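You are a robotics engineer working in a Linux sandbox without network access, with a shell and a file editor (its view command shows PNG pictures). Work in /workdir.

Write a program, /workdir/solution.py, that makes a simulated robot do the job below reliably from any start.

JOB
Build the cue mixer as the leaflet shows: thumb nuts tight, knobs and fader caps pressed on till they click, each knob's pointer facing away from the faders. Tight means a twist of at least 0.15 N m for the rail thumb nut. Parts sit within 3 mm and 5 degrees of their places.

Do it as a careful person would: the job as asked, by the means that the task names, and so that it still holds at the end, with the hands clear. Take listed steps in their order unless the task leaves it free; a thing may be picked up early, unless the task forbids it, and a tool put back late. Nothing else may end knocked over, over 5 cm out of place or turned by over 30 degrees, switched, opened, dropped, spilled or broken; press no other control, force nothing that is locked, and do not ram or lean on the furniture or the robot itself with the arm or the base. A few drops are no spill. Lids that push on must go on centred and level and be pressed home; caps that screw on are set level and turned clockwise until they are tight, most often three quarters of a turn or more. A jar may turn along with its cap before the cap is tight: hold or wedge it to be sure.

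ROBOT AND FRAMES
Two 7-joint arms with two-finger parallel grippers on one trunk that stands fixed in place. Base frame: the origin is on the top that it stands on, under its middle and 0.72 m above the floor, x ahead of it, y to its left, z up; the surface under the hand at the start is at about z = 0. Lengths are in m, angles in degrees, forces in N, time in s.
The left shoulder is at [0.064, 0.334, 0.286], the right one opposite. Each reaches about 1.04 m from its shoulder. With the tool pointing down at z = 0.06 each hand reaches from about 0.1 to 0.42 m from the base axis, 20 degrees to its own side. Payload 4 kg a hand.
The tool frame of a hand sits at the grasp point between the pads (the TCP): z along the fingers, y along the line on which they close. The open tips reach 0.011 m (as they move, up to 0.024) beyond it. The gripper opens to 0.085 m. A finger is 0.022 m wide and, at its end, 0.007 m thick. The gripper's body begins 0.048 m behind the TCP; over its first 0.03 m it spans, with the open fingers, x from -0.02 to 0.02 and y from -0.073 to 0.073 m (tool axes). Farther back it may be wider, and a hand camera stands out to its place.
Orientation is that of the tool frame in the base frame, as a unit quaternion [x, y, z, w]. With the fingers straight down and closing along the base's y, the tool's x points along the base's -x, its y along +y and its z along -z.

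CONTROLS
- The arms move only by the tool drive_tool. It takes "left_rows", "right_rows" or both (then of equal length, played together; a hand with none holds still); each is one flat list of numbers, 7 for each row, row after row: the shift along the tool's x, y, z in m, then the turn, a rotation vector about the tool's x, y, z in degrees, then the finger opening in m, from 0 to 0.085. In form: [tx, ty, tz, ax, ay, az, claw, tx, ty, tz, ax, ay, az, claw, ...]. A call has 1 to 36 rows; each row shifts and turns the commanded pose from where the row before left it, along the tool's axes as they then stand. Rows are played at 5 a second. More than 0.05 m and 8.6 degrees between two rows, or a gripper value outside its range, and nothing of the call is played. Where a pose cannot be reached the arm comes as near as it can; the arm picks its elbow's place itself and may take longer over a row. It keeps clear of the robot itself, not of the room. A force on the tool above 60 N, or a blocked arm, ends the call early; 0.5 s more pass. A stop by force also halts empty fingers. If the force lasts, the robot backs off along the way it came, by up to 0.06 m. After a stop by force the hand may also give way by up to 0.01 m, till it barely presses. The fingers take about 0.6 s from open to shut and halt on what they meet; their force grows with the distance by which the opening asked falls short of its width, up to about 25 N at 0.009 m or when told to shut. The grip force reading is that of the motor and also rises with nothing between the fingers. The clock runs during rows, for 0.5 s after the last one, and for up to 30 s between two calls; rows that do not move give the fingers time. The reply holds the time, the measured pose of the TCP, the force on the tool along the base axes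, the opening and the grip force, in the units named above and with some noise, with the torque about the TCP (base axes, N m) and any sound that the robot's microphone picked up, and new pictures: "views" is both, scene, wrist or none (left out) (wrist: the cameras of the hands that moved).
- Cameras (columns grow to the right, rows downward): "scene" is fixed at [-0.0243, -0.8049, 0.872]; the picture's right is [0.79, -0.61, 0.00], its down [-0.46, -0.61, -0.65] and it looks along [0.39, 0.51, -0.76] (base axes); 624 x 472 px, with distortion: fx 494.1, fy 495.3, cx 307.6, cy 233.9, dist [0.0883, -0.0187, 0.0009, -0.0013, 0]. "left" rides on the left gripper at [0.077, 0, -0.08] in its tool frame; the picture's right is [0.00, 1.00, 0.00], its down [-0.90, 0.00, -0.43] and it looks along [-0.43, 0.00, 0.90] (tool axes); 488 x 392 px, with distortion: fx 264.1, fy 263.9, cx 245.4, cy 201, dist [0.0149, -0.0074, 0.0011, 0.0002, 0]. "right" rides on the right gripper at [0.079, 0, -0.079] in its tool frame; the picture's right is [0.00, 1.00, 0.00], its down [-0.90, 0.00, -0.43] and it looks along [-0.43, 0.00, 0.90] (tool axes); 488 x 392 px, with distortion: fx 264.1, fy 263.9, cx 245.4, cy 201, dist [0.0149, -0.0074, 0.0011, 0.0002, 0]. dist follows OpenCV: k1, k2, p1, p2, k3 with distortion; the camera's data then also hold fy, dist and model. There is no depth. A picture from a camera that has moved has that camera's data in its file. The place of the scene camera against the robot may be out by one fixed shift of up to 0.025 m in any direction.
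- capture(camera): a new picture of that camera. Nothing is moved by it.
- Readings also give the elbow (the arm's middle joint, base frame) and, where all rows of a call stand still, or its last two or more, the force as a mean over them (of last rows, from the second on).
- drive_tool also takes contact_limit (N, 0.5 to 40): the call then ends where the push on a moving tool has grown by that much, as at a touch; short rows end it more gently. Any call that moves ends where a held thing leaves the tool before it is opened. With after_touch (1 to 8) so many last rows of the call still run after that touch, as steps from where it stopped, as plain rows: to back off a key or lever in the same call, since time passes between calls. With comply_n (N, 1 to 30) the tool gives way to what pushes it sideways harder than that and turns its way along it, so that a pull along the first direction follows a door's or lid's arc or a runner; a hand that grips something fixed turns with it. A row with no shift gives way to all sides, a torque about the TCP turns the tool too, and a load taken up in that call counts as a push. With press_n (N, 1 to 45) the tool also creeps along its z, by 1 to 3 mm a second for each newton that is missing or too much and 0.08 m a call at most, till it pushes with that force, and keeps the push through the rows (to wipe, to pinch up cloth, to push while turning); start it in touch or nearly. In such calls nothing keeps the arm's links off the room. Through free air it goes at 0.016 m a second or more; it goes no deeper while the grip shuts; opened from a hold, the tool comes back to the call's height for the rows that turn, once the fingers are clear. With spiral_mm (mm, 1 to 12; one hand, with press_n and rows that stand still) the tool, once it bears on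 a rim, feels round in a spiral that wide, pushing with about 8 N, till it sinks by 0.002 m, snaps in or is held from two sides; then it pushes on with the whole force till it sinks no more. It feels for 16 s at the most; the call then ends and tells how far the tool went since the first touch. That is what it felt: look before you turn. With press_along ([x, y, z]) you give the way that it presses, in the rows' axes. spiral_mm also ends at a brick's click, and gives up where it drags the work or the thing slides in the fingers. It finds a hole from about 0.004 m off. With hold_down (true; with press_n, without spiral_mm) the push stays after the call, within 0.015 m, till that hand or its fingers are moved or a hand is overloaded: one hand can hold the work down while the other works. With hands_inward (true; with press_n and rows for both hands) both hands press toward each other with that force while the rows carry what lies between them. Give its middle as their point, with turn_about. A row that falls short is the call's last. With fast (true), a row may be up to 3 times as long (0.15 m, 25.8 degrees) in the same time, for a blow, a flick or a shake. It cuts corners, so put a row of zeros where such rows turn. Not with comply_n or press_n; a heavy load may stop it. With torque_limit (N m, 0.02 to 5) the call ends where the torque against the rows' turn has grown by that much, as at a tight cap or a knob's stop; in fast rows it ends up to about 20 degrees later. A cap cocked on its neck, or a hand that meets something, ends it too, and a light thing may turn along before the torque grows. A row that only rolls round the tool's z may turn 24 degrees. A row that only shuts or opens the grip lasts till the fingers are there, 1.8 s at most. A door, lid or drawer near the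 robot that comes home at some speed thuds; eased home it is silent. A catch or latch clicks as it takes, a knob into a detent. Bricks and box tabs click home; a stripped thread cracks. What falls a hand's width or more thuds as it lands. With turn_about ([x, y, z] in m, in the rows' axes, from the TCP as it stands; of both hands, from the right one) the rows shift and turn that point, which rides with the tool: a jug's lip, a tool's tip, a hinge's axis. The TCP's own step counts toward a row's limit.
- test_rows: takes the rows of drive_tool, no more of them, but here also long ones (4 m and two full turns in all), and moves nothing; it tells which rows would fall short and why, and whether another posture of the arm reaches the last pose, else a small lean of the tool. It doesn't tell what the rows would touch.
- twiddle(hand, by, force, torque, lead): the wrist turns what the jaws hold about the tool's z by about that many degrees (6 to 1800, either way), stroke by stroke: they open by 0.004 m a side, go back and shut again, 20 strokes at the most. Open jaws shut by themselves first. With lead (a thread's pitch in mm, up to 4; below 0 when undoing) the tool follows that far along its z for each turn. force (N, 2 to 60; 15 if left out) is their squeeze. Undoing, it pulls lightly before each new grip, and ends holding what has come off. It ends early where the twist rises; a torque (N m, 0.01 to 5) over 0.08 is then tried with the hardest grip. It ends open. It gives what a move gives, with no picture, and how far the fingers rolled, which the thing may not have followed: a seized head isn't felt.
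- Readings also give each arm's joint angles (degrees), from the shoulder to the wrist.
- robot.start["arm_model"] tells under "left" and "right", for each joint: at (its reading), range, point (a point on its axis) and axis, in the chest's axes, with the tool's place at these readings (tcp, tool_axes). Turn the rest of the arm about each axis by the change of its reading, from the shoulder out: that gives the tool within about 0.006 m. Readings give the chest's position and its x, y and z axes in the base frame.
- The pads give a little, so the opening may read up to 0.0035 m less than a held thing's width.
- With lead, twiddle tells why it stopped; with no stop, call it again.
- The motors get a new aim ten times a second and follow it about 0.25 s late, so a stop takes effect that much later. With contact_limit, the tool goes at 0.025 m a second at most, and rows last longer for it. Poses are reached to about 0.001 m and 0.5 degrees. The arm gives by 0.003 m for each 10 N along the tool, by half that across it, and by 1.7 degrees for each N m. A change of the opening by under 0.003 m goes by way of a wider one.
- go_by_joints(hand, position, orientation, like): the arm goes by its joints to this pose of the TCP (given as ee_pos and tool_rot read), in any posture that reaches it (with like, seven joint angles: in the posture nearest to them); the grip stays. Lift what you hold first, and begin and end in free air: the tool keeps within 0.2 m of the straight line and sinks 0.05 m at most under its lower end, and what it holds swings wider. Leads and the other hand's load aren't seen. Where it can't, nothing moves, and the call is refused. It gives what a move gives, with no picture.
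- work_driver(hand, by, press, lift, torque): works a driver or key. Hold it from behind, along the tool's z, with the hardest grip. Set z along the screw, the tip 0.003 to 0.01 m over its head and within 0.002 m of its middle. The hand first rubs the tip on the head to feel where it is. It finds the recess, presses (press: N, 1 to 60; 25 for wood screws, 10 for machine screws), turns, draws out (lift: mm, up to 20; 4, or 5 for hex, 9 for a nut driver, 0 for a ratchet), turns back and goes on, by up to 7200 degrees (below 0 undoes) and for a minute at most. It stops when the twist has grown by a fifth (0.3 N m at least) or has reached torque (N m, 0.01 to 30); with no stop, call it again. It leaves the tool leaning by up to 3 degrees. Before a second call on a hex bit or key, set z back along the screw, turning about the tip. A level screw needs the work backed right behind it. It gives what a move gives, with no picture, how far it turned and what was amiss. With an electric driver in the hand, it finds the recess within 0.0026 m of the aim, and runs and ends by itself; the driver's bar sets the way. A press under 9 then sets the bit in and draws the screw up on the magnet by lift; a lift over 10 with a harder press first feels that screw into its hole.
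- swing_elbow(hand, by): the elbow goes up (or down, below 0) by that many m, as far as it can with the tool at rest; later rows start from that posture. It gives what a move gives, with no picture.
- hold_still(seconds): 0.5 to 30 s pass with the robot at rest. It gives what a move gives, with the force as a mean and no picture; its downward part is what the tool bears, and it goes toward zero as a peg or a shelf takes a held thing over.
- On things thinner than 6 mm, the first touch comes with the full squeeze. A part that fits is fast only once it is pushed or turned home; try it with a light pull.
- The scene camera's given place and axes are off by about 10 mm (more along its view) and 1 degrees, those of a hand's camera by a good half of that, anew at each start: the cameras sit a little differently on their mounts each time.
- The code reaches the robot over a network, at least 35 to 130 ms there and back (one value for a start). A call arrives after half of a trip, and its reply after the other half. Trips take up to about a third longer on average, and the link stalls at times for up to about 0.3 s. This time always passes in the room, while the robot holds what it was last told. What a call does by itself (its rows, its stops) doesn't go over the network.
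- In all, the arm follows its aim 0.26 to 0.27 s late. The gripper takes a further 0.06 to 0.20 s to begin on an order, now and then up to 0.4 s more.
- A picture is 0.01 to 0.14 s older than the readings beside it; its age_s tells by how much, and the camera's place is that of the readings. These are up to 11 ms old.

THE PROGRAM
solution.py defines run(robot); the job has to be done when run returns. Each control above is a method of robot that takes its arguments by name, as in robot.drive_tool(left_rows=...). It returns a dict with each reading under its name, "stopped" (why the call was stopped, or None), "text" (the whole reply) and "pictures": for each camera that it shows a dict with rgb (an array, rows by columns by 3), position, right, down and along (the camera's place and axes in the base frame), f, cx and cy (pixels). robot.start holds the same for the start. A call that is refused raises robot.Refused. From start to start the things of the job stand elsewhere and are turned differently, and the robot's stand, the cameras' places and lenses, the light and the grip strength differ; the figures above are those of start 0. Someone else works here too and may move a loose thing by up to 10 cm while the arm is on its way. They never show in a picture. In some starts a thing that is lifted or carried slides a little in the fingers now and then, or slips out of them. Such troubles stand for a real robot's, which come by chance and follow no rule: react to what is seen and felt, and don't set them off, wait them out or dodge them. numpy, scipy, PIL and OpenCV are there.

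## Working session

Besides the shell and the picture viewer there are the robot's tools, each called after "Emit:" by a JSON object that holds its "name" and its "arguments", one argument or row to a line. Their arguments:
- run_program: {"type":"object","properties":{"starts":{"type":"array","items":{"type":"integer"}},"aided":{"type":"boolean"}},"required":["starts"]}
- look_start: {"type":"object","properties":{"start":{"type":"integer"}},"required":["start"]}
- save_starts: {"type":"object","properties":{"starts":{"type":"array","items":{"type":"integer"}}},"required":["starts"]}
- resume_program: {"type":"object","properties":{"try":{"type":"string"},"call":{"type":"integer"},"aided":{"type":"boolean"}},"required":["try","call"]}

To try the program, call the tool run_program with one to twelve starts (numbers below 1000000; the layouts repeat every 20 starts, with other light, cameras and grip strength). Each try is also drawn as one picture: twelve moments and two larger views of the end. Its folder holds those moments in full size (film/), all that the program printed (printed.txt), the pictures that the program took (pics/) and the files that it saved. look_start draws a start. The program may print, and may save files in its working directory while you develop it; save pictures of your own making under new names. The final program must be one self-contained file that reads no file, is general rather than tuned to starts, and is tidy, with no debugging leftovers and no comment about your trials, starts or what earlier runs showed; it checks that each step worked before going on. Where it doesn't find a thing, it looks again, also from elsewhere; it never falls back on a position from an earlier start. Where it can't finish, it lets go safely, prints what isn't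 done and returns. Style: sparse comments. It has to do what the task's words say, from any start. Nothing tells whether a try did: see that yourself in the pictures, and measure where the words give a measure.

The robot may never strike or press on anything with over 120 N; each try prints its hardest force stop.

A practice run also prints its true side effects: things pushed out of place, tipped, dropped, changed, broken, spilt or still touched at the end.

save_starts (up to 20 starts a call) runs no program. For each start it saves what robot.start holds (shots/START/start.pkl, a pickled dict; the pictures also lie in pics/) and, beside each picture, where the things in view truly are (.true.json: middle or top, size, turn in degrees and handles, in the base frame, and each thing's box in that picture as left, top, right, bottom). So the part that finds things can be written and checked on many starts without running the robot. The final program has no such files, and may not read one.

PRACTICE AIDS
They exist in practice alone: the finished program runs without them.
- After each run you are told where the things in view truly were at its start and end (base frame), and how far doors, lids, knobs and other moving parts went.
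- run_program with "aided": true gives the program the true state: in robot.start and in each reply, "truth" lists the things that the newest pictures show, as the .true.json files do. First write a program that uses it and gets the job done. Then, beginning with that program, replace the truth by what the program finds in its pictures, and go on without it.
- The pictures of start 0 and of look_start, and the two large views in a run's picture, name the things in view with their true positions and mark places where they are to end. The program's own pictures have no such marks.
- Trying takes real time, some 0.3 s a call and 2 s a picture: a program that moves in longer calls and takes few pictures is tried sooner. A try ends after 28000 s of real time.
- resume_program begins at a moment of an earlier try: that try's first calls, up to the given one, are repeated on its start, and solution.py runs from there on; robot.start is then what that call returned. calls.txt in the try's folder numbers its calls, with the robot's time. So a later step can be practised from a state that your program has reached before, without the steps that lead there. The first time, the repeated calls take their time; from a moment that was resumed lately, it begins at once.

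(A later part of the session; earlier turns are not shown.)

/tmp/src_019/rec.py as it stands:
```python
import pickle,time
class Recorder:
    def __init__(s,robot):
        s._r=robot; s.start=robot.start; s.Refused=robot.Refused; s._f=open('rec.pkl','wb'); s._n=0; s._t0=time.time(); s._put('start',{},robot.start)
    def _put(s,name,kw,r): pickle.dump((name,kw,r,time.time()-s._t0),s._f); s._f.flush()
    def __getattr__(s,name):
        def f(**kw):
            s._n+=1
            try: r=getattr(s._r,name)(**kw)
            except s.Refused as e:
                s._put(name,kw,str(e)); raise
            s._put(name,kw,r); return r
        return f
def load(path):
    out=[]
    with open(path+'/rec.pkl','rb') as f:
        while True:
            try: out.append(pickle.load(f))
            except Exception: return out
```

```bash
cd /workdir; cat src/c_world.py
```

```text
# ---------------------------------------------------------------- colours

# Log of red over green, of blue over green and of green, each less the table's.
PAINTS = {"table": [(0, 0, 0.1), (0, 0, -0.4), (0, 0.01, -0.9)],
          "board": [(0.23, -0.28, 0.15), (0.27, -0.34, -0.3), (0.13, -0.16, -0.1), (0.22, -0.25, -0.8)],
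          "grey": [(0.055, 0.1, 0.15), (0.055, 0.1, -0.2), (0, 0.15, 0.55)],
          "black": [(0.06, 0.08, -0.7), (0.05, 0.06, -1.4), (0.15, -0.05, -1.2)],
          "cream": [(0.11, -0.08, 0.33), (0.04, -0.04, 0.55)],
          "paper": [(0.13, 0.03, 0.2)],
          "green": [(-0.34, -0.33, -0.05), (-0.2, -0.2, 0.2)],
          "yellow": [(0.22, -0.68, 0.25), (0.32, -0.65, -0.5), (0.1, -0.42, 0.45), (0.2, -0.5, -0.9)],
          "orange": [(0.62, -0.45, -0.3), (0.5, -0.35, 0.1), (0.65, -0.4, -1)],
          "red": [(0.85, -0.03, -0.7), (0.45, 0.02, -0.1)],
          "blue": [(-0.27, 0.5, -0.5), (-0.1, 0.4, 0.1)]}
LABELS = list(PAINTS)
SHOWS_AS = {"brass": ["yellow", "cream"], "steel": ["grey"], "black": ["black", "grey"], "ground": ["table", "board"],
            "print": ["paper", "cream"], "any": LABELS[2:]}


def chroma(rgb):
    r, g, b = np.moveaxis(log_colour(rgb), -1, 0)
    return np.stack([r - g, b - g, g], -1)


def table_colour(views):
    """The commonest bright colour in the views."""
    C = np.concatenate([chroma(cv2.blur(v.rgb, (5, 5))[::4, ::4])[v.clear[::4, ::4] > 0] for v in views])
    C = C[C[:, 2] > np.percentile(C[:, 2], 90) - 0.5]
    counts, a, b = np.histogram2d(C[:, 0], C[:, 1], bins=120, range=[(-0.6, 0.6), (-0.8, 0.4)])
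    i, j = np.unravel_index(ndimage.gaussian_filter(counts, 1).argmax(), counts.shape)
    return np.median(C[norm(C[:, :2] - [a[i], b[j]], axis=1) < 0.05], 0)


def paint_of(view, rgb):
    """The nearest paint to each of a 2-D array of colours."""
    weights = np.float32([1, 1, 0.03])
    paints = np.float32([paint for name in LABELS for paint in PAINTS[name]])
    owners = np.uint8([i for i, name in enumerate(LABELS) for _ in PAINTS[name]])
    return np.array([owners[(2 * row @ (paints * weights).T - paints ** 2 @ weights).argmax(1)]
                     for row in chroma(rgb) - np.float32(view.mount.table_colour)])


def paint_labels(view):
    labels = paint_of(view, cv2.GaussianBlur(view.rgb, (0, 0), 0.7))
    green = np.ascontiguousarray(view.rgb[..., 1])
    labels[counts_as("ground")[labels] & (green < 0.55 * cv2.medianBlur(green, 31))] = LABELS.index("black")
    return labels


def counts_as(colour):
    return np.array([name in SHOWS_AS.get(colour, [colour]) for name in LABELS])


def share_showing(colour, views, X):
    hits = [counts_as(colour)[paint_of(v, v.sample(v.project(X)[None]))[0]][v.shows(X)] for v in views]
    return np.concatenate(hits + [[False]]).mean()


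class Mosaic:
    """What share of the views show each colour over each cell of the table. Known things are left out."""

    CELL = 4.0
    CORNER = np.array([-220.0, -1100.0])
    SIZE = (330, 550)

    def __init__(self, views):
        self.views = views
        self.labels = [(paint_labels(view) + 1) * view.clear for view in views]
        self.cache = {}

    @classmethod
    def point(cls, cells, z):
        xy = cls.CORNER + cls.CELL * np.asarray(cells)
        return np.concatenate([xy, np.full(xy.shape[:-1] + (1,), z)], -1)

    @classmethod
    def cell(cls, X):
        at = np.clip(((X[..., :2] - cls.CORNER) / cls.CELL).round().astype(int), 0, np.array(cls.SIZE) - 1)
        return at[..., 0], at[..., 1]

    def leave_out(self, X, border=1):
        for view, labels in zip(self.views, self.labels):
            view.blank(labels, X, border)

    def share(self, colour, z):
        """The share of the views that show the colour, and how many views see the cell."""
        if z not in self.cache:
            X = self.point(np.moveaxis(np.indices(self.SIZE), 0, -1), z)
            self.cache = {z: [view.lookup(np.arange(view.clear.size, dtype=np.int32).reshape(view.clear.shape),
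                                          view.project(X)) for view in self.views]}
        found = np.array([labels.take(at) for labels, at in zip(self.labels, self.cache[z])])
        seen = (found > 0).sum(0).astype(np.float32)
        return np.r_[False, counts_as(colour)][found].sum(0).astype(np.float32) / np.maximum(seen, 1), seen

    def contrast(self, share, length, width, yaws, apart=1):
        """How much more of the share lies in a rectangle than round it, at its best yaw."""
        reach = int((length / 2 + 16) / self.CELL)
        X = grid(*[np.arange(-reach, reach + 1) * self.CELL] * 2, [0])
        maps = []
        for yaw in yaws:
            out = (abs(apply(pose(yaw=-yaw), X)[:, :2]) - [length / 2, width / 2]).max(1).reshape(2 * reach + 1, -1)
            inside, around = out <= 0, (out > 7) & (out <= 15)
            maps.append(cv2.filter2D(share, -1, np.float32(inside / inside.sum() - apart * around / around.sum())))
        return np.max(maps, 0), np.asarray(yaws)[np.argmax(maps, 0)]

    def peaks(self, score, least, apart):
        found = []
        cells = np.argwhere((score > least) & (score >= ndimage.maximum_filter(score, 3)))
        for cell in sorted(cells, key=lambda c: -score[tuple(c)]):
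            if all(norm(cell - other) * self.CELL > apart for other in found):
                found.append(cell)
        return [tuple(cell) for cell in found]


# ---------------------------------------------------------------- parts and their places

class Kind:
    """hold: middle of what the fingers pinch; depth: how far the tips go past it; widths: across its y and x;
    spins: turns about z that leave it the same; entry: how far over its seat it first meets the mixer."""

    def __init__(self, name, shape, hold, depth, widths, spins=(0,), entry=0.0):
        self.name, self.shape, self.hold, self.depth = name, shape, np.array(hold, float), depth
        self.widths, self.spins, self.entry = widths, np.array(spins, float), entry
        self.round = widths[0] == widths[1]
        self.small = shape.radius < 20


STRIP = Kind("strip", STRIP_SHAPE, (0, -6, 14), 5, (12, 14), entry=24)
RAIL = Kind("rail", RAIL_SHAPE, (0, 0, 0), 2.7, (16, None), (0, 180), 18)
NUT = Kind("thumb nut", NUT_SHAPE, (0, 0, 2.5), 5, (21.7, 21.7), range(0, 360, 30), 9)
KNOB = Kind("knob", KNOB_SHAPE, (0, 0, 0), 4, (18.4, 18.4), entry=11.2)
CAP = Kind("fader cap", CAP_SHAPE, (0, 0, 0), 4, (22, 16), (0, 180), 9.4)
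SMALL_KINDS = {"red": (KNOB, CAP), "blue": (KNOB, CAP), "black": (KNOB, CAP), "orange": (CAP,), "brass": (NUT,)}


class Thing:
    """A loose part. A small one has no kind until it has been looked at closely."""

    def __init__(self, kind, colour, T, certainty=1.0):
        self.kind, self.colour, self.T, self.certainty, self.trouble = kind, colour, T, certainty, 0

    @property
    def middle(self):
        return self.T[:3, 3]

    def points(self):
        return apply(self.T, self.kind.shape.solid if self.kind else lathe([(13, -6), (13, 3), (13, 12), (4, 12)], 16))


class Slot:
    def __init__(self, kind, colour, xyz):
        self.kind, self.colour, self.T = kind, colour, pose(xyz)
        self.done = self.doubtful = False

    def __str__(self):
        return f"{self.colour} {self.kind.name} at ({self.T[0, 3]:.0f}, {self.T[1, 3]:.0f})"


def leaflet_steps():
    """The places on the frame, in the leaflet's order."""
    knobs = ("red", "blue", "black")
    return ([Slot(STRIP, colour, (x, 0, 34)) for x, colour in zip(BAYS, ("cream", "green", "yellow", "grey"))]
            + [Slot(RAIL, "steel", (0, y, 45.4)) for y in (82, -82)]
            + [Slot(NUT, "brass", (x, y, 57.5)) for x, y in STUDS]
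            + [Slot(KNOB, colour, (x, y, 52)) for y in (57, 22) for x, colour in zip(BAYS, knobs)]
            + [Slot(CAP, colour, (x, -47, 48.1)) for x, colour in zip(BAYS, knobs + ("orange",))])


# ---------------------------------------------------------------- recognising parts

def line_contrast(views, T, X, across):
    """How much brighter each line of points X on the part's top is than its flanks, and how well the top is seen."""
    total, weight = np.zeros(len(X)), 0.0
    for view in views:
        middle = apply(T, X.mean((0, 1)))
        facing = unit(view.eye - middle) @ T[:3, 2] - 0.2
        if facing > 0 and view.shows(middle):
            on, a, b = (view.sample(view.project(apply(T, X + s * across[:, None]))).mean(2) for s in (0, 1, -1))
            level = 0.5 * np.exp(view.mount.table_colour[2]) + 0.5 * np.median(a + b) / 2
            total += facing * np.median(on - np.where(on > (a + b) / 2, np.maximum(a, b), np.minimum(a, b)), 1) / level
            weight += facing
    return total / max(weight, 1e-6), weight


def aligned_pointer(colour, views, T):
    """The knob's pose turned so that its y lies on the stripe over its top and side, and how clear that stripe is."""
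    m, turns, total = POINTER.marks, T @ pose(yaw=np.arange(0, 360, 3.0)), 0.0
    for view in views:
        on, a, b = (log_colour(view.sample(view.project(apply(turns, m[:, :3] + [s, 0, 0]))).min(2)) for s in (0, 2.3, -2.3))
        facing = (unit(apply(inv(turns), view.eye)[:, None] - m[:, :3]) * m[:, 6:9]).sum(2) > 0.3
        total += (np.tanh((on - np.maximum(a, b)) / 0.2).clip(-0.2) * facing).mean(1) / len(views)
    total = ndimage.gaussian_filter1d(total, 1, mode="wrap")
    T, aside = turns[total.argmax()], 1.2 if len(views) == 1 else 0.1
    fit = refine(POINTER, TINTS[colour], views, T, (2, 1.5, 1.5), (aside, aside, 0.3, 0.1, 0.1, 20), T)[0]
    return T @ pose(yaw=azimuth(T[:3, :3].T @ fit[:3, 0])), total.max()


def markings(kind, views, T):
    """Evidence that the part's printed side and ends are the way round that T has them."""
    if kind is KNOB:
        angles = np.arange(0, 360, 4.0)
        spokes = heading(angles + 90)[:, None] * np.linspace(2, 7, 7)[:, None] + 9.2 * UP
        contrast, seen = line_contrast(views, T, spokes, 2.6 * heading(angles))
        return seen * np.tanh((contrast.max() - 0.07) / 0.07)
    if kind is CAP:
        contrast, seen = line_contrast(views, T, grid(np.linspace(-5, 5, 7), [0], [7.2])[None], 2.6 * heading([90]))
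        return seen * np.tanh((contrast[0] - 0.05) / 0.07)
    if kind is STRIP:
        slot = grid([0], np.r_[-68:-53:2, -40:-26:2], [6.7])
        contrast, seen = line_contrast(views, T, slot[None], 4 * heading([0]))
        return -seen * contrast[0]
    return 0.0


def colour_match(shape, colour, views, T):
    middle = shape.hull.mean(0)
    inner = middle + np.concatenate([(shape.hull - middle) * k for k in (0.45, 0.6, 0.75)])
    return min(1.0, share_showing(colour, views, apply(T, inner)) / 0.5)


def judge(kind, colour, views, T):
    """Refines a pose and gives it with a score of how well edges and colours agree."""
    shape = kind.shape
    T, quality = refine(shape, TINTS[colour], views, T, (3, 2, 1.5, 1.5) if kind.small else (7, 5, 3, 2, 1.5, 1.5))
    filled = 1.0 if kind.small else share_showing("any", views, apply(T, 0.8 * shape.solid[::7]))
    sunk = max(0.0, -2.5 - apply(T, shape.solid)[:, 2].min())
    return quality * colour_match(shape, colour, views, T) * filled ** 2 / (1 + sunk / 3), T


def right_way_round(kind, colour, views, T):
    """Among the poses with the same outline, the one that the markings and the part's footing speak for."""
    body = pose(kind.shape.hull.mean(0) * (kind is not KNOB))
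    twins = [T @ body @ pose(yaw=yaw, roll=roll) @ inv(body)
             for roll in (0, 180) for yaw in ((0, 180) if kind is STRIP else (0,))]
    options = []
    for twin in twins:
        score, twin = judge(kind, colour, views, twin)
        options.append((score + markings(kind, views, twin) + 0.1 * twin[2, 2], score, twin))
    _, score, T = max(options, key=lambda option: option[0])
    return score, T


def resting_turns(kind, yaws, flat):
    """Ways that a part may stand (flat), or lie and lean."""
    if flat:
        return pose(roll=[0, 180]) if kind is NUT else pose(yaw=[0.0] if kind.round else yaws)
    if kind.round:
        yaw, pitch = grid(np.arange(0, 360, 20), np.arange(22.5, 181 if kind is NUT else 91, 22.5)).T
        return pose(yaw=yaw, pitch=pitch) @ pose(yaw=-yaw)
    if kind is CAP:
        leans = [(0, r) for r in (-60, -30, 30, 60, 90)] + [(p, 0) for p in (-60, -30, 30, 60, 90)]
        return np.concatenate([pose(0 * UP, yaws, *lean) for lean in leans])
    if kind is STRIP:
        yaw, pitch, roll = grid(yaws, [-14, 0, 14], [-82, -50, -22, 0, 22, 50, 82]).T
        return pose(yaw=yaw, roll=pitch) @ pose(pitch=roll)
    return pose(0 * UP, *grid(yaws, [-16, -8, 0, 8, 16], [0, 45, 90, 135]).T)


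def recognise(kinds, colour, views, near, reach, enough=0.72):
    """The best of the kinds within reach of a rough pose, as score, kind and pose."""
    best = (0.0, None, None)
    for flat in (True, False):
        for kind in kinds:
            step = 1.5 if kind.small else 4.0
            span = np.arange(-reach, reach + 0.1, step)
            centres = near[:3, 3] + grid(span, span, span[near[2, 3] + span > 3])
            yaws = np.arange(0, 180, 12.0) if kind.small else azimuth(near[:3, 0]) + np.arange(-12, 13, 3.0)
            for _, T in search(kind.shape, TINTS[colour], views, centres, resting_turns(kind, yaws, flat), step):
                score, T = judge(kind, colour, views, T)
                if score > best[0]:
                    best = (score, kind, T)
        if best[0] > enough:
            break
    if best[0] < 0.2:
        return best
    score, T = right_way_round(best[1], colour, views, best[2])
    T = settled(best[1], T)
    return score, best[1], aligned_pointer(colour, views, T)[0] if best[1] is KNOB else T


def pose_in_hand(thing, view, T):
    """The pose of a held part that may have slid in the fingers, or None if it does not show there."""
    kind, best = thing.kind, (0.45 + 0.35 * (thing.kind is KNOB), None)
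    free = (0.1, 0.3, 4, 0.1, 0.1, 0.1) if kind.small else (1.5, 0.4, 4, 0.3, 4, 0.5)
    for drop in np.arange(-1.5, 10, 1.5):
        S, quality = refine(kind.shape, TINTS[thing.colour], [view], shifted(T, -drop * UP),
                            (2, 2, 1.5) if kind.small else (5, 3, 2, 1.5, 1.5), free, view.tool)
        if kind is KNOB:
            S, stripe = aligned_pointer(thing.colour, [view], S)
            quality = (quality + stripe) * (stripe > 0.3)
        best = max(best, (quality - 0.015 * norm(S[:3, 3] - T[:3, 3]), S), key=lambda fit: fit[0])
    return best[1]


def sits_right(slot, views, frame):
    shape, goal = slot.kind.shape, frame @ slot.T
    T, quality = refine(shape, TINTS[slot.colour], views, goal, (2, 2, 1.5, 1.5), (3, 3, 3, 0.3, 0.3, 0.3))
    if slot.kind is KNOB:
        T = aligned_pointer(slot.colour, views, T)[0]
    there = quality * colour_match(shape, slot.colour, views, T) > (0.52 if slot.kind is RAIL else 0.27)
    off = norm(apply(T - goal, shape.hull), axis=1).max()
    return there and off < (3 if slot.kind.small else 4) and turn_between(T, goal) < 5.5


def settled(kind, T):
    """The pose without the small errors that resting flat on the table or a board rules out."""
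    up = T[2, :3]
    rests = [UP, -UP] + ([unit(up * [1, 1, 0])] if kind.round else list(heading([0, 90, 180, 270])))
    rest = max(rests, key=lambda r: r @ up)
    if angle_between(rest, up) < (9 if kind.small else 1.5):
        T = nudged(T, np.r_[0, 0, 0, unit(np.cross(rest, up)) * angle_between(rest, up)])
        foot = apply(T, kind.shape.solid)[:, 2].min()
        for ground in (0, BOARD):
            if abs(foot - ground) < 2:
                T = shifted(T, (ground - foot) * UP)
    return T


# ---------------------------------------------------------------- what is where

BOARD = 9.0
ONE_SIDE = [0, 1, 2, 3, 8, 9, 10]
BULK_MARGINS = np.array([0, 0, 2, 4, 5, 5, 8])


def lowest_corners(boxes, up):
    """How high over the TCP each of the hand's boxes or its mirror image ends, with that tool direction up."""
    up = np.where([False, True, False], -abs(up), up)
    return (boxes * up[..., None, None, :]).min(-2).sum(-1)


def fixed_points():
    """The arms' bases and the mast between them."""
    foot = [(r, 10) for r in range(0, 50, 10)]
    column = lathe(foot + [(52 if z < 190 else 72, z) for z in range(10, 390, 15)])
    mast = lathe(foot + [(52 if z < 95 else 30, z) for z in range(10, 760, 14)], 24)
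    return [column + SHOULDER[hand] * [1, 1, 0] for hand in HANDS] + [mast, block((-130, -25, 95), (73, 25, 116), 10)]


class Obstacles:
    def __init__(self, points, shunned):
        self.points, self.shunned = np.concatenate(points), shunned
        self.tree = cKDTree(self.points[self.points[:, 2] > BOARD + 0.5])

    def clearance(self, T, opening, shut=None):
        """The least room round the hand, up to 20 mm."""
        boxes = gripper_boxes(opening, shut)[ONE_SIDE]
        room = T[2, 3] + lowest_corners(boxes, T[2, :3])
        X = apply(inv(T), self.points[self.points[:, 2] > room.min() - 28])
        X[:, 1] = abs(X[:, 1])
        X = X[(X[:, 1] < 100) & (abs(X[:, 0] - 30) < 105) & (X[:, 2] < 45)]
        if len(X):
            room = np.minimum(room, np.maximum(boxes[:, None, 0] - X, X - boxes[:, None, 1]).max(2).min(1))
        return min((room - BULK_MARGINS).min(), 20.0)

    def distance(self, X):
        return min(self.tree.query(X, distance_upper_bound=40)[0].min(), 40.0)


class World:
    def __init__(self):
        self.frame = None
        self.slots = leaflet_steps()
        self.things, self.not_found, self.shunned = [], [], []
        self.fixed = fixed_points()
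        self.leaflet, self.clutter, self.racks = [], [], []
        self.top = self.table = self.boards = np.zeros(Mosaic.SIZE, bool)

    def mixer_points(self):
        return [apply(self.frame, BARE_FRAME.solid)] + [apply(self.frame @ slot.T, slot.kind.shape.solid)
                                                         for slot in self.slots if slot.done]

    def obstacles(self, but=None):
        mixer = [] if self.frame is None else self.mixer_points()
        return Obstacles(self.fixed + self.leaflet + self.clutter + mixer + [Mosaic.point(np.argwhere(self.boards), BOARD)]
                         + [thing.points() for thing in self.things if thing is not but], self.shunned)

    def free_room(self, but=None):
        """For each cell, the distance to the nearest thing, rail rack, or edge of a board or of the table."""
        free, points = self.table.copy(), self.obstacles(but).points
        for X in self.racks + [points[points[:, 2] != BOARD]]:
            free[Mosaic.cell(X)] = False
        return sum(ndimage.distance_transform_edt(free & level) for level in (self.boards, ~self.boards)) * Mosaic.CELL

    def outlying(self, X):
        """How far each point lies outside the part of the table that the big things span; below zero inside it."""
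        known = np.concatenate(self.mixer_points() + self.leaflet + self.fixed[:2] + [Mosaic.point(np.argwhere(self.boards), 0)])
        outline = cv2.convexHull(known[known[:, 2] < 40, :2].astype(np.float32))
        return -np.array([cv2.pointPolygonTest(outline, (x, y), True) for x, y, _ in X])

    def on_mixer(self, at):
        return (abs(apply(inv(self.frame), at)[:2]) < [135, 108]).all()

    def rules_out(self, kind, T):
        """Whether what looks like a loose part there is one that is fitted already, or a feature of the mixer."""
        T = inv(self.frame) @ T
        if any(slot.done and slot.kind.small == kind.small and norm((slot.T - T)[:3, 3]) < 9 for slot in self.slots):
            return True
        X = abs(apply(T, kind.shape.solid))
        sunk = (X < [125, 98, 35.5]).all(1).any() or (X < [86, 88, 38]).all(1).any()
        on_handle = norm(grid(BAYS, [0], [34]) + STRIP.hold - T[:3, 3], axis=1).min() < 11
        return kind is not STRIP and (sunk or on_handle)

    def short_of(self, colour):
        wanted = sum(slot.colour == colour and not slot.done for slot in self.slots)
        return max(0, wanted - sum(thing.colour == colour for thing in self.things))

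    def take_stock(self, views):
        """Maps the table and all that lies on it anew."""
        mosaic = Mosaic(views)
        self.things = []
        self.find_leaflet(mosaic)
        table, seen = mosaic.share("table", 0)
        table = ndimage.binary_opening((table > 0.4) | (table * seen > 1.5), iterations=3)
        outline = cv2.convexHull(np.argwhere(table)[:, ::-1].astype(np.int32))
        self.top = cv2.fillConvexPoly(np.zeros(Mosaic.SIZE, np.uint8), outline, 1) > 0
        boards = np.zeros(Mosaic.SIZE, np.uint8)
        wood = ndimage.binary_opening((mosaic.share("board", BOARD)[0] > 0.5) & self.top)
        patches, count = ndimage.label(ndimage.binary_dilation(wood, iterations=7) & ~table)
        for i in range(1, count + 1):
            cells = np.argwhere(wood & (patches == i))
            if len(cells) > 400:
                cv2.fillConvexPoly(boards, cv2.convexHull(cells[:, ::-1].astype(np.int32)), 1)
        self.boards = boards > 0
        self.clutter = []
        self.find_long_parts(mosaic)
        known = np.zeros(Mosaic.SIZE, bool)
        known[Mosaic.cell(self.obstacles().points)] = True
        known = ndimage.binary_fill_holes(ndimage.binary_dilation(known, iterations=7))
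        unknown = ndimage.binary_opening(self.top & (seen > 0) & ~table & ~known, iterations=6)
        self.clutter = [Mosaic.point(np.argwhere(unknown[::3, ::3]) * 3, z) for z in (20, 60, 100, 135)]
        self.table = self.top & ~unknown
        self.find_small_parts(mosaic)

    def find_leaflet(self, mosaic):
        """Takes the place and turn with the most paper on the leaflet's face and the least round it."""
        heights = np.array([4, 50, 110, 180])
        evidence = []
        for z in heights:
            paper, seen = mosaic.share("print", z)
            evidence.append(np.sqrt(seen) * (1.3 * paper - 0.3 - mosaic.share("table", z)[0]))
        inside, around = grid([0], np.arange(-200, 201, 20), heights), grid([0], [-255, -235, 235, 255], heights)
        X = np.concatenate([inside, around, grid([-20], np.arange(-200, 201, 20), heights[:1])])
        X[:, 0] += 5 + X[:, 2] * np.tan(np.radians(LEAFLET_LEAN))
        weights = np.where(np.arange(len(X)) < len(inside), 1.0, -1.0)
        best = (0.0, None)
        for yaw in range(-100, 101, 4):
            moves = (apply(pose(yaw=yaw), X)[:, :2] / -Mosaic.CELL).round().astype(int)
            score = sum(w * np.roll(evidence[i], by, (0, 1)) for w, i, by in zip(weights, heights.searchsorted(X[:, 2]), moves))
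            if score.max() > best[0]:
                best = (score.max(), pose(Mosaic.point(np.unravel_index(score.argmax(), Mosaic.SIZE), 0), yaw))
        if best[1] is not None:
            T = refine(LEAFLET, TINTS["paper"], mosaic.views, best[1], (9, 6, 4, 3, 2), (20, 20, 0.01, 0.01, 0.01, 5))[0]
            self.leaflet = [apply(T, LEAFLET.solid)]

    def leave_out_known(self, mosaic, mixer=True):
        for X in self.leaflet + [thing.points() for thing in self.things] + (self.mixer_points() if mixer else []):
            mosaic.leave_out(X)
        for hand in HANDS:
            mosaic.leave_out(lathe([(48, 0), (48, 200)]) + SHOULDER[hand] * [1, 1, 0])

    def doubt(self, colour, at):
        """How often a close look there has not found a part of that colour."""
        return sum(c == colour and norm((at - where)[:2]) < 15 for c, where in self.not_found)

    def find_long_parts(self, mosaic, z=30):
        self.leave_out_known(mosaic, z < 40)
        wanted = dict.fromkeys((slot.kind, slot.colour) for slot in self.slots[::-1] if not slot.kind.small)
        for own_colour, (kind, colour) in itertools.product((True, False), wanted):
            for _ in range(self.short_of(colour)):
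                share = mosaic.share(colour if own_colour else "any", z)[0] * self.top
                score, yaws = mosaic.contrast(share, *((170, 36) if kind is STRIP else (220, 14)), range(0, 180, 6))
                best = (0.7 if own_colour else 0.5, None)
                for cell in mosaic.peaks(score, 0.25, 30)[:3]:
                    T = pose(Mosaic.point(cell, z - 4), yaws[cell] - 90 * (kind is STRIP))
                    views = sorted(mosaic.views, key=lambda v: angle_between(v.eye - T[:3, 3], UP) / 200
                                   - v.shows(apply(T, kind.shape.solid[::9])).mean())
                    quality, _, fit = recognise([kind], colour, views[:3], T, 20, 0.45)
                    merit = (score[cell] + quality) / (1 + 0.5 * self.doubt(colour, T[:3, 3]))
                    if merit > best[0]:
                        best = (merit, fit if quality > 0.4 else T)
                    if merit > 1:
                        break
                if best[1] is not None:
                    self.things.append(Thing(kind, colour, best[1]))
                    mosaic.leave_out(self.things[-1].points())

    def find_small_parts(self, mosaic):
        taken = np.zeros(Mosaic.SIZE, bool)
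        points = self.obstacles().points
        for X in self.leaflet + [points[(points[:, 2] > BOARD + 0.5) & (points[:, 2] < 90)]]:
            taken[Mosaic.cell(X)] = True
        taken = ndimage.binary_erosion(ndimage.binary_fill_holes(ndimage.binary_dilation(taken, iterations=4)), iterations=3)
        allowed = ndimage.binary_erosion(self.table, iterations=4) & ~taken
        allowed &= ndimage.uniform_filter(mosaic.share("ground", 9)[0], 15) > 0.25
        spots = []
        for z, colour in itertools.product((9, 18), SMALL_KINDS):
            share, seen = mosaic.share(colour, z)
            score = mosaic.contrast(share, 16, 16, [0], 2)[0] * allowed * seen / (seen + 0.3)
            spots += [(score[cell], colour, Mosaic.point(cell, z)) for cell in mosaic.peaks(score, 0.33, 17)]
        for score, colour, at in sorted(spots, key=lambda spot: -spot[0]):
            if self.doubt(colour, at) < 3 and all(norm((at - thing.middle)[:2]) > 17 for thing in self.things):
                self.things.append(Thing(None, colour, pose(at), score))

    def find_on_mixer(self, slot, views, least):
        """Adds the likeliest part for the slot that lies loose on or against the mixer."""
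        kind, colour = slot.kind, slot.colour
        step, tile, heights = (3, 48, np.arange(46, 62, 3)) if kind.small else (5, 70, np.arange(25, 71, 7.5))
        turns = resting_turns(kind, np.arange(0, 180, 18 if kind.small else 4), True)
        if kind.small:
            turns = np.concatenate([turns, resting_turns(kind, np.arange(0, 180, 30), False)[::3 if kind.round else 1]])
        span = np.arange(-tile / 2, tile / 2, step)
        found = []
        for middle in apply(self.frame, tile * grid(np.arange(-2.5, 3), np.arange(-2, 3), [0])):
            found += search(kind.shape, TINTS[colour], views, middle + grid(span, span, heights), turns, step, 2)
        found = [T for _, T in sorted(found, key=lambda fit: -fit[0]) if not self.rules_out(kind, shifted(T, 4 * UP))]
        best = (least, None)
        for near in [self.frame @ slot.T] + found[:8]:
            score, _, T = recognise([kind], colour, views, near, 6 if kind.small else 16)
            if score > best[0] and not self.rules_out(kind, T):
                best = max(best, (score / (1 + 0.3 * self.doubt(colour, T[:3, 3])), T), key=lambda fit: fit[0])
        if best[1] is not None and all(norm(thing.middle - best[1][:3, 3]) > 9 for thing in self.things):
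            self.things.append(Thing(kind, colour, best[1], 0.5))
```

```bash
cd /workdir; cat src/b_vision.py; cat src/harness.py src/rec.py
```

```text
# ---------------------------------------------------------------- pictures

class Mount:
    """Correction of a hand camera's reported pose, and the colour in which it shows the table."""

    def __init__(self):
        self.shift = np.zeros(3)
        self.offset = np.zeros(6)
        self.table_colour = np.zeros(3)


class View:
    def __init__(self, hand, reply, mount):
        pic = reply["pictures"][hand]
        self.hand, self.mount, self.rgb = hand, mount, np.ascontiguousarray(pic["rgb"], np.uint8)
        self.focal, self.middle = np.array([pic["f"], pic.get("fy", pic["f"])]), np.array([pic["cx"], pic["cy"]])
        self.dist = np.array(pic.get("dist", np.zeros(5)), float)
        self.size = np.array(self.rgb.shape[1::-1])
        self.reported = pose(1000 * np.array(pic["position"]))
        self.reported[:3, :3] = Rotation.from_matrix(np.transpose([pic["right"], pic["down"], pic["along"]])).as_matrix()
        self.tool, self.opening = tool_reading(reply, hand), 1000 * reply[hand + "_opening"]
        self.update()

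    def place(self):
        self.T = nudged(shifted(self.reported, -self.mount.shift), self.mount.offset)
        self.eye = self.T[:3, 3]

    def update(self):
        """Applies the mount's correction and masks the gripper."""
        self.place()
        clear = np.zeros(self.rgb.shape[:2], np.uint8)
        clear[3:-3, 3:-3] = 1
        for box in gripper_boxes(self.opening)[:8]:
            self.blank(clear, apply(self.tool, corners(*box)), 2 if self.mount.offset.any() else 24)
        self.clear = clear

    def blank(self, mask, X, border):
        if ((X - self.eye) @ self.T[:3, 2]).min() > 5:
            hull = cv2.convexHull(np.clip(self.project(X), -5000, 5000).round().astype(np.int32))
            cv2.fillConvexPoly(mask, hull, 0)
            cv2.polylines(mask, [hull], True, 0, 2 * border + 1)

    def project(self, X):
        Y = (X - self.eye) @ self.T[:3, :3]
        depth = np.maximum(Y[..., 2], 1e-3)
        x, y = Y[..., 0] / depth, Y[..., 1] / depth
        a, b = np.clip(x, -1.1, 1.1), np.clip(y, -1.1, 1.1)
        r = a * a + b * b
        k1, k2, p1, p2, k3 = self.dist
        gain = 1 + r * (k1 + r * (k2 + r * k3))
        bent = [x * gain + 2 * p1 * a * b + p2 * (r + 2 * a * a), y * gain + p1 * (r + 2 * b * b) + 2 * p2 * a * b]
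        return np.stack(bent, -1) * self.focal + self.middle

    def lookup(self, image, uv):
        at = np.clip(uv, 0, self.size - 1).round().astype(int)
        return image[at[..., 1], at[..., 0]]

    def shows(self, X):
        return self.lookup(self.clear, self.project(X)) > 0

    def sample(self, uv):
        """Colours at a 2-D array of pixel positions."""
        return cv2.remap(self.rgb.astype(np.float32), np.clip(uv, -9, 999).astype(np.float32), None, cv2.INTER_CUBIC,
                         borderMode=cv2.BORDER_REPLICATE).clip(0)

    def scale(self, X):
        """Pixels for each mm at a point."""
        return self.focal[0] / max((X - self.eye) @ self.T[:3, 2], 30.0)


def tool_reading(reply, hand):
    T = pose(1000 * np.array(reply[hand + "_ee_pos"]))
    T[:3, :3] = Rotation.from_quat(reply[hand + "_tool_rot"]).as_matrix()
    return T


def log_colour(rgb):
    return np.log(rgb.astype(np.float32) + 10)


# ---------------------------------------------------------------- shapes of the things

RIM, EDGE, HOLE, LIGHT_LINE, DARK_LINE = range(5)
TINTS = {"red": (1, -0.8, -0.2), "orange": (1, -0.6, -0.4), "blue": (-0.8, -0.2, 1), "black": (-0.5, -0.4, 0.3),
         "brass": (0.6, 0.5, -1.2), "cream": (1.0, -0.6, 0.5), "green": (-1.6, 1.9, -0.3), "yellow": (0.3, 1, -1.2),
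         "grey": (-0.2, -1.6, 2.1), "steel": (-0.5, -0.8, 1.7), "wood": (1.2, -0.6, -0.6), "paper": (1.5, -1.6, 0.6)}


def line(a, b, kind=EDGE, count=8, facing=UP):
    """Rows of point, direction, facing and kind. A RIM runs anticlockwise round its tinted side."""
    a, b = np.array(a, float), np.array(b, float)
    points = a + (np.arange(count)[:, None] + 0.5) / count * (b - a)
    return np.c_[points, np.tile(np.r_[unit(b - a), facing, kind], (count, 1))]


def ring(centre, radius, count=32):
    return centre + radius * heading(np.arange(count) * 360 / count)


def circle(centre, radius, kind=EDGE, count=10, facing=UP):
    along = heading(np.arange(count) * 360 / count + 90)
    return np.c_[ring(centre, radius, count), along, np.tile(np.r_[facing, kind], (count, 1))]


def block(low, high, step=6.0):
    """Points on the faces of a box."""
    X = grid(*[np.linspace(a, b, int(np.ceil((b - a) / step)) + 1) for a, b in zip(low, high)])
    return X[((X == low) | (X == high)).any(1)]


def lathe(profile, count=32):
    return np.concatenate([ring((0, 0, z), r, count) for r, z in profile])


class Shape:
    """hull: corners of the tinted convex body; marks: lines on it; solid: points on its whole surface.

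    Of a shiny box only the upper face shows the tint, as its sides mirror the ground."""

    def __init__(self, hull, marks, solid, samples=32, shiny=False):
        self.hull, self.solid, self.samples, self.shiny = hull, np.concatenate(solid), samples, shiny
        self.marks = np.concatenate(marks) if marks else np.zeros((0, 10))
        self.radius = float(norm(self.solid, axis=1).max())

    def edges(self, view, T):
        """Model points that should lie on edges in the view, their pixels, image normals and kinds."""
        m = self.marks
        m = m[(unit(apply(inv(T), view.eye) - m[:, :3]) * m[:, 6:9]).sum(1) > 0.35]
        X, ahead, kind = m[:, :3], m[:, :3] + 0.2 * m[:, 3:6], m[:, 9]
        if self.hull is not None:
            hull = self.hull[np.argsort(np.sign(self.hull) @ T[2, :3])[4:]] if self.shiny else self.hull
            uv = view.project(apply(T, hull))
            loop = cv2.convexHull(uv.astype(np.float32), clockwise=True, returnPoints=False)[:, 0]
            loop = np.r_[loop, loop[0]]
            run = np.r_[0, np.cumsum(norm(np.diff(uv[loop], axis=0), axis=1))]
            at = np.interp((np.arange(self.samples) + 0.5) / self.samples * run[-1], run, np.arange(len(run)))
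            i = np.minimum(at.astype(int), len(loop) - 2)
            side = hull[loop[i + 1]] - hull[loop[i]]
            rim = hull[loop[i]] + (at - i)[:, None] * side
            X, ahead, kind = np.r_[X, rim], np.r_[ahead, rim + 0.2 * unit(side)], np.r_[kind, np.full(len(rim), RIM)]
        uv = view.project(apply(T, X))
        along = unit(view.project(apply(T, ahead)) - uv)
        return X, uv, along[:, ::-1] * [-1, 1], kind


STUDS = grid([-104, 104], [82, -82])
BAYS = (-66, -22, 22, 66)


def frame_shapes():
    """The frame by the marks that stay in view all through the job, and by all that it shows while it is empty."""
    trim = [line((100, -92.75, 38.6), (-100, -92.75, 38.6), RIM, 20), line((-100, -98.95, 38.6), (100, -98.95, 38.6), RIM, 20),
            line((-100, 100.05, 37.8), (100, 100.05, 37.8), EDGE, 16)]
    bare = [circle((x, y, 41.3), 7.25) for x, y in STUDS] + [line((x, -12, 12), (x, 43, 12), LIGHT_LINE) for x in BAYS]
    for s in (-1, 1):
        trim += [line((s * 117.55, s * 66, 38.3), (s * 117.55, -s * 66, 38.3), RIM, 16),
                 line((s * 128, -s * 90, 38.3), (s * 128, s * 90, 38.3), RIM, 16)]
        bare += [line((s * 86.55, -65, 37.7), (s * 86.55, 65, 37.7), count=14),
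                 line((-80, s * 71.35, 38), (80, s * 71.35, 38), count=14)]
    body = block((-128, -101, 3), (128, 101, 39), 7)
    solid = [body[body[:, 2] > 3]] + [lathe([(3, 50), (3, 59)], 6) + (x, y, 0) for x, y in STUDS]
    return Shape(None, trim, solid), Shape(None, trim + bare, solid)


FRAME_TRIM, BARE_FRAME = frame_shapes()
STRIP_SHAPE = Shape(corners((-21.3, -89.85, 6.15), (21.3, 89.85, 7.1)),
                    [line((0, -69, 7.2), (0, -56, 7.2), DARK_LINE, 4), line((0, -38, 7.2), (0, -26, 7.2), DARK_LINE, 4)],
                    [block((-21.5, -90, 5), (21.5, 90, 7.1)), block((-18, -70, -22), (18, 70, 4), 9),
                     block((-7, -12, 7), (7, 0, 21.5), 5), block((-4, -48, 7), (4, -46, 16)),
                     block((-3, 19, 7), (3, 25, 20.5)), block((-3, 54, 7), (3, 60, 20.5))], 64)
RAIL_SHAPE = Shape(corners((-113.7, -7.8, -3.9), (113.7, 7.8, 3.9)),
                   [circle((x, 0, 4.3 * s), 3.45, HOLE, 10, s * UP) for x in (-104, 104) for s in (-1, 1)],
                   [block((-114, -8, -4.5), (114, 8, 4.5))], 72, shiny=True)
NUT_SHAPE = Shape(lathe([(6.9, -7.5), (10.75, -2.6), (10.7, 7.15)]),
                  [circle((0, 0, 7.5), 3.2, HOLE, 12), circle((0, 0, -7.5), 4, HOLE, 12, -UP),
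                   circle((0, 0, 7.4), 10.3, count=14), circle((0, 0, -7.4), 7.1, count=14, facing=-UP)],
                  [lathe([(7, -7.5), (10.9, -2.5), (10.9, 2.5), (10.9, 7.5), (4, 7.5)], 16)])
KNOB_SHAPE = Shape(lathe([(9.3, -8.9), (9.3, -6), (8.4, 8.65)]), [], [lathe([(9.2, -9), (9.2, 0), (9.2, 9), (3, 9)], 16)])
POINTER = Shape(None, [line((0, 1.2, 9.7), (0, 8.6, 9.7), LIGHT_LINE, 12),
                       line((0, 9.4, -4), (0, 9.4, 7), LIGHT_LINE, 8, (0, 1, 0))], [KNOB_SHAPE.solid])
CAP_SHAPE = Shape(corners((-7.9, -10.9, -6.65), (7.9, 10.9, 6.1)), [line((-6, 0, 7.4), (6, 0, 7.4), LIGHT_LINE)],
                  [block((-8, -11, -7), (8, 11, 7), 5)])
LEAFLET_LEAN = 29.5
LEAFLET = Shape(apply(pose(pitch=LEAFLET_LEAN), corners((0, -215, 0), (0, 215, 300))), [],
                [apply(pose(pitch=LEAFLET_LEAN), block((0, -218, 0), (0, 218, 305), 12))], 60)


# ---------------------------------------------------------------- fitting shapes to pictures

def edge_maps(view, tint, low, high, spread):
    """For 16 directions, how clearly the tint falls off that way, within a window of the picture."""
    window = np.s_[low[1]:high[1], low[0]:high[0]]
    f = cv2.GaussianBlur(log_colour(view.rgb[window]) @ np.float32(tint), (0, 0), 0.9)
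    gx, gy = cv2.Sobel(f, -1, 1, 0) / -8, cv2.Sobel(f, -1, 0, 1) / -8
    size = np.hypot(gx, gy) + 1e-6
    strength = size / (size + 0.05)
    kernel = cv2.getStructuringElement(cv2.MORPH_ELLIPSE, (2 * spread + 1,) * 2)
    maps = np.array([cv2.dilate(strength * np.clip((gx * c + gy * s) / size, 0, 1) ** 6, kernel)
                     for c, s, _ in heading(np.arange(16) * 22.5).astype(np.float32)])
    maps[:, view.clear[window] == 0] = 0.25
    return maps


def search(shape, tint, views, centres, turns, step, keep=4):
    """The best distinct poses among all the centres and turns, each with the share of its outline that is seen."""
    middle = centres.mean(0)
    scores = np.zeros((len(turns), len(centres)), np.float32)
    for view in views:
        at = view.project(centres)
        reach = 1.6 * shape.radius * view.scale(middle) + 4
        low = np.clip(at.min(0) - reach, 0, view.size - 8).astype(int)
        high = np.clip(at.max(0) + reach, low + 8, view.size).astype(int)
        pad = int(min(2 * reach, 120))
        maps = edge_maps(view, tint, low, high, int(0.6 * step * view.scale(middle)))
        maps = np.pad(maps, ((0, 0), (pad, pad), (pad, pad)), constant_values=0.25)
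        stride = np.array([1, maps.shape[2]])
        moves = (at - view.project(middle)).round().astype(int) @ stride
        for i, turn in enumerate(turns):
            _, uv, normal, kind = shape.edges(view, shifted(turn, middle))
            way = (azimuth(normal) / 22.5).round().astype(int) % 16
            start = (way * maps[0].size + (uv - low + pad).round().astype(int) @ stride)[kind == RIM]
            if len(start):
                scores[i] += maps.take(start[:, None] + moves, mode="clip").mean(0)
    where, best = scores.argmax(1), scores.max(1) / len(views)
    found = []
    for i in np.argsort(-best):
        T = shifted(turns[i], centres[where[i]])
        if all(turn_between(T, U) > 25 or norm(T[:3, 3] - U[:3, 3]) > 4 * step for _, U in found):
            found.append((best[i], T))
            if len(found) == keep:
                break
    return found


def measure(shape, tint, view, T, window, fine):
    """Looks along the normals of the model's edges. Gives model points, pixels found, normals and weights."""
    X, uv, normal, kind = shape.edges(view, T)
    use = (view.lookup(view.clear, uv) > 0) & (fine | (kind == RIM))
    X, uv, normal, kind = X[use], uv[use], normal[use], kind[use, None]
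    if not len(X):
        return X, uv, normal, np.zeros(0)
    steps = np.arange(-window - 4, window + 4.01, 0.25)
    colours = view.sample(uv[:, None] + steps[:, None] * normal[:, None])
    response = fall = -4 * ndimage.gaussian_filter1d(log_colour(colours) @ tint, 3.2, axis=1, order=1)
    if fine:
        grey = colours.mean(2)
        level = grey.mean(1, keepdims=True)
        slope = 4 * norm(ndimage.gaussian_filter1d(colours, 2.4, axis=1, order=1), axis=2) / (level + 10)
        width = np.clip(3.4 * view.scale(T[:3, 3]), 4.5, 8)
        ridge = -3 * width ** 2 * ndimage.gaussian_filter1d(grey - level, width, axis=1, order=2) / (level + 10)
        rising = np.gradient(grey, axis=1) > 0
        response = np.select([kind == RIM, kind == EDGE, kind == HOLE, kind == LIGHT_LINE],
                             [slope * np.clip(0.4 + fall / 0.04, 0, 1), slope, slope * rising, ridge], -ridge)
    response, steps = response[:, 16:-16], steps[16:-16]
    inner = response[:, 1:-1]
    peaks = np.where((inner >= response[:, :-2]) & (inner > response[:, 2:]), inner, 0)
    k = (peaks / (1 + (steps[1:-1] / window) ** 2)).argmax(1)
    rows = np.arange(len(k))
    a, b, c = response[rows, k], response[rows, k + 1], response[rows, k + 2]
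    offset = steps[k + 1] + np.clip(0.125 * (a - c) / np.minimum(a - 2 * b + c, -1e-9), -0.25, 0.25)
    return X, uv + offset[:, None] * normal, normal, np.clip(peaks[rows, k] / 0.05 - 0.3, 0, 1)


def refine(shape, tint, views, T, windows=(5, 3, 2, 1.5, 1.5), free=(30,) * 6, axes=np.eye(4)):
    """Fits a pose to the edges in the views. free: how far it is expected to be off, along and about the axes.

    Gives the pose and the share of the model's edges that agree with the pictures."""
    pivot = shifted(axes, T[:3, 3] - axes[:3, 3])
    start, moved, quality = inv(pivot) @ T, np.zeros(6), 0.0
    prior = np.diag(0.25 / np.square(free))
    for window in windows:
        found = [measure(shape, tint, view, T, window, window <= 2) for view in views]
        weight = np.concatenate([f[3] for f in found])
        if weight.sum() < 5:
            return T, 0.0
        poses = np.array([nudged(pivot, moved + d) @ start for d in np.r_[np.zeros((1, 6)), 0.01 * np.eye(6)]])
        errors = np.hstack([((view.project(apply(poses, X)) - uv) * normal).sum(-1)
                            for view, (X, uv, normal, _) in zip(views, found)])
        error, J, step = errors[0], (errors[1:] - errors[0]).T / 0.01, np.zeros(6)
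        for softness in (window, window / 2, window / 4, window / 4):
            w = weight / (1 + ((error + J @ step) / softness) ** 2)
            step = -np.linalg.solve((J.T * w) @ J + prior, (J.T * w) @ error + prior @ moved)
        moved += step
        T = nudged(pivot, moved) @ start
        quality = float(np.mean(weight * np.exp(-((error + J @ step) / 0.8) ** 2)))
    return T, quality


def find_frame(views):
    """The frame's pose from the view that shows it best, or None."""
    best = (0.5, None)
    for view in views:
        along = view.T[:3, 2]
        below = view.eye - along * (view.eye[2] - 38) / along[2]
        centres = grid(np.arange(-330, 331, 8), np.arange(-330, 331, 8), [-38]) + below
        centres = centres[view.shows(centres + 38 * UP)]
        found = search(FRAME_TRIM, TINTS["wood"], [view], centres, pose(yaw=np.arange(0, 360, 4)), 8, 1)
        best = max([best] + found, key=lambda fit: fit[0])
    return best[1]


def frame_near(views, frame, step):
    centres = frame[:3, 3] + grid(np.arange(-36, 37, 3), np.arange(-36, 37, 3), [0])
    turns = pose(yaw=azimuth(frame[:3, 0]) + np.arange(-4, 5))
    return search(FRAME_TRIM, TINTS["wood"], views, centres, turns, step, 1)[0][1]


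def refit_frame(views, frame, windows, reach):
    T, quality = refine(FRAME_TRIM, TINTS["wood"], views, frame, windows, (reach, reach, 0.01, 0.01, 0.01, reach / 4))
    return quality, pose([T[0, 3], T[1, 3], 0], azimuth(T[:3, 0]))


def calibrate(views, frame):
    """Fits the hand cameras' mounts and the frame's pose to pictures of the bare frame."""
    mounts = {view.hand: view.mount for view in views}
    for hand, mount in mounts.items():
        own = [view for view in views if view.hand == hand]
        A = np.concatenate([np.c_[view.reported[:3, :3], np.eye(3)] for view in own] + [0.05 * np.eye(6)[3:]])
        b = np.concatenate([view.reported[:3, 3] - view.tool[:3, 3] for view in own] + [np.zeros(3)])
        mount.shift = np.linalg.lstsq(A, b, rcond=None)[0][3:]
    used, found = [], []
    for view in views:
        view.place()
        if view.shows(apply(frame, FRAME_TRIM.marks[:, :3])).mean() > 0.55:
            T, quality = refine(BARE_FRAME, TINTS["wood"], [view], frame_near([view], frame, 8), (9, 6, 4, 3, 2, 1.5),
                                (30, 30, 15, 1, 1, 5))
            if quality > 0.36:
                used.append(view)
                found.append(measure(BARE_FRAME, TINTS["wood"], view, T, 1.5, True))

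    def errors(x):
        for i, mount in enumerate(mounts.values()):
            mount.offset = x[3 + 6 * i:9 + 6 * i]
        T, out = pose([x[0], x[1], 0], x[2]), [x[3:] * np.tile([0.03] * 3 + [0.3] * 3, len(mounts))]
        for view, (X, uv, normal, weight) in zip(used, found):
            view.place()
            out.append(weight * ((view.project(apply(T, X)) - uv) * normal).sum(1))
        return np.concatenate(out)

    x = np.concatenate([frame[:2, 3], [azimuth(frame[:3, 0])]] + [mount.offset for mount in mounts.values()])
    for softness in (3, 0.4, 0.2):
        x = least_squares(errors, x, loss="soft_l1" if softness > 1 else "cauchy", f_scale=softness, max_nfev=25).x
        errors(x)
        frame = pose([x[0], x[1], 0], x[2])
        found = [measure(BARE_FRAME, TINTS["wood"], view, frame, 1.5, True) for view in used]
    for view in views:
        view.update()
    return frame
import sys,glob,time,pickle,os,traceback
os.environ['OMP_NUM_THREADS']='1'; os.environ['OPENBLAS_NUM_THREADS']='1'
from rec import Recorder
for f in sorted(glob.glob('/workdir/src/[a-z]_*.py')): exec(compile(open(f).read(),f,'exec'))
cv2.setNumThreads(1)
np.set_printoptions(precision=2,suppress=True,linewidth=250)
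LOG=open('log.txt','w'); REC=None; T0=time.time()
def log(*a): print(f'[{REC._n}]',*a,file=LOG,flush=True)
KN={k.name:k for k in (STRIP,RAIL,NUT,KNOB,CAP)}
def dump(b):
    W=b.world; d=dict(W.__dict__); d['things']=[dict(t.__dict__,kind=t.kind and t.kind.name) for t in W.things]; d['slots']=[(s.T,s.done) for s in W.slots]; d.pop('fixed')
    pickle.dump((d,{h:m.__dict__ for h,m in b.arms.mounts.items()},b.arms.claw,b.arms.parked,b.arms.hand),open(f'state{REC._n}.pkl','wb'))
def restore(b,path):
    d,M,b.arms.claw,b.arms.parked,b.arms.hand=pickle.load(open(path,'rb')); W=b.world
    for s,(T,done) in zip(W.slots,d.pop('slots')): s.T,s.done=T,done
    for t in d.pop('things'):
        th=Thing(None,None,None); th.__dict__.update(t,kind=KN.get(t['kind'])); W.things.append(th)
    W.__dict__.update(d); b.surveys=1
    for h in HANDS: b.arms.mounts[h].__dict__.update(M[h])
EV=open('events.pkl','wb')
def event(tag,**k): pickle.dump(dict(k,tag=tag,n=REC._n),EV); EV.flush()
def hook(cls,name,before=None,after=None):
    f=getattr(cls,name)
    def g(self,*a,**k):
        n=REC._n; x=before(self,*a,**k) if before else None
        try: r=f(self,*a,**k)
        except Setback as e: log('  !',name,type(e).__name__,e); raise
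        if after: after(self,r,n,x,*a,**k)
        return r
    setattr(cls,name,g)
def tilt(T): return int(angle_between(T[:3,2],UP).round())
INSP=[]
def _insp(b,r,n,x,t,*a,**k):
    INSP.append((x[0],t.colour,x[1],n,REC._n,t.certainty)); pickle.dump(INSP,open('insp.pkl','wb')); log('inspect',t.colour,r,t.kind and t.kind.name,t.middle.round(),tilt(t.T))
def _pick(b,t,m): log('pick',m.hand,'lean',180-tilt(m.grip),'open',round(m.opening-m.width),'to',m.target[:3,3].round()); event('pick',kind=t.kind.name,colour=t.colour,T=t.T,grip=m.grip,target=m.target,hand=m.hand)
def _ready(b,*a):
    pickle.dump(({h:(m.offset,m.shift,m.table_colour) for h,m in b.arms.mounts.items()},b.world.frame),open('cal.pkl','wb')); log('ready',b.world.frame[:2,3],len(b.world.things)); dump(b)
def _fit(b,r,n,x,s): log('DONE' if s.done else 'FAILED',s,b.arms.reply['time_s'],'real',round(time.time()-T0)); dump(b)
hook(Builder,'inspect',lambda b,t,*a,**k:(t.kind and t.kind.name,t.T.copy()),_insp)
hook(Builder,'grip',_pick); hook(Builder,'get_ready',None,_ready); hook(Builder,'fit',None,_fit)
hook(Builder,'insert',lambda b,s:event('insert',slot=s.T,frame=b.world.frame))
for nm in ('set_down','search_near','survey','free_hand','screw_down','make_room'): hook(Builder,nm,lambda b,*a,nm=nm,**k:log(nm))
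hook(Builder,'take_part')
def _hold(b,r,n,G):
    D=G@inv(b.arms.move.grip); t=b.arms.held; event('hold',kind=t.kind.name,colour=t.colour,grip=G,after=b.arms.move.grip,frame=b.world.frame)
    if not r or norm(D[:3,3])>.1 or abs(azimuth(D[:3,0]))>1: log('hold',r,D[:3,3].round(1),azimuth(D[:3,0]).round(1),tilt(D))
hook(Builder,'check_hold',lambda b:b.arms.move.grip.copy(),_hold)
hook(Builder,'push_home',None,lambda b,r,n,x:log('push',r,'calls',REC._n-n,'h %.1f'%b.height()))
hook(Builder,'comes_off',None,lambda b,r,n,x:r or log('STUCK'))
hook(World,'find_on_mixer',lambda w,*a:len(w.things),lambda w,r,n,x,*a:log('on_mixer',[apply(inv(w.frame),t.middle).round() for t in w.things[x:]]))
hook(Builder,'look_at_mixer',lambda b,*a,**k:event('mixer',frame=b.world.frame),lambda b,*a,**k:log('mixer',b.world.frame[:2,3],azimuth(b.world.frame[:3,0]).round(2)))
_sits=sits_right
def sits_right(slot,views,frame):
    r=_sits(slot,views,frame); g=frame@slot.T; T,q=refine(slot.kind.shape,TINTS[slot.colour],views,g,(2,2,1.5,1.5),(3,3,3,.3,.3,.3))
    if slot.kind is KNOB: T=aligned_pointer(slot.colour,views,T)[0]
    event('sits',slot=str(slot),ok=r,q=q,D=inv(g)@T)
    if not r: log('DOUBT',slot,round(q,2),(inv(g)@T)[:3,3],turn_between(T,g).round(1))
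    return r
def start(robot):
    global REC
    REC=Recorder(robot); return Builder(REC)
def usage():
    import resource; print('real',round(time.time()-T0),'cpu',round(time.process_time()),'MB',resource.getrusage(0).ru_maxrss//1000)
def full(robot,cap=75):
    global REC
    REC=Recorder(robot); REC._cap=cap*60
    try: run(REC)
    except Exception: log(traceback.format_exc()); print(traceback.format_exc()[-400:])
    usage()
import pickle,time,os
class Recorder:
    _cap=1e9
    def __init__(s,robot):
        s._r=robot; s.start=robot.start; s.Refused=robot.Refused; s._f=open('rec.pkl','wb'); s._n=0; s._t0=time.time(); s._put('start',{},robot.start)
    def _put(s,name,kw,r): pickle.dump((name,kw,r,time.time()-s._t0),s._f); s._f.flush()
    def __getattr__(s,name):
        def f(**kw):
            s._n+=1
            if time.time()-s._t0>s._cap or os.path.exists('/workdir/STOP'): raise TimeoutError
            try: r=getattr(s._r,name)(**kw)
            except s.Refused as e:
                s._put(name,kw,str(e)); raise
            s._put(name,kw,r); return r
        return f
def load(path):
    out=[]
    with open(path+'/rec.pkl','rb') as f:
        while True:
            try: out.append(pickle.load(f))
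            except Exception: return out
```

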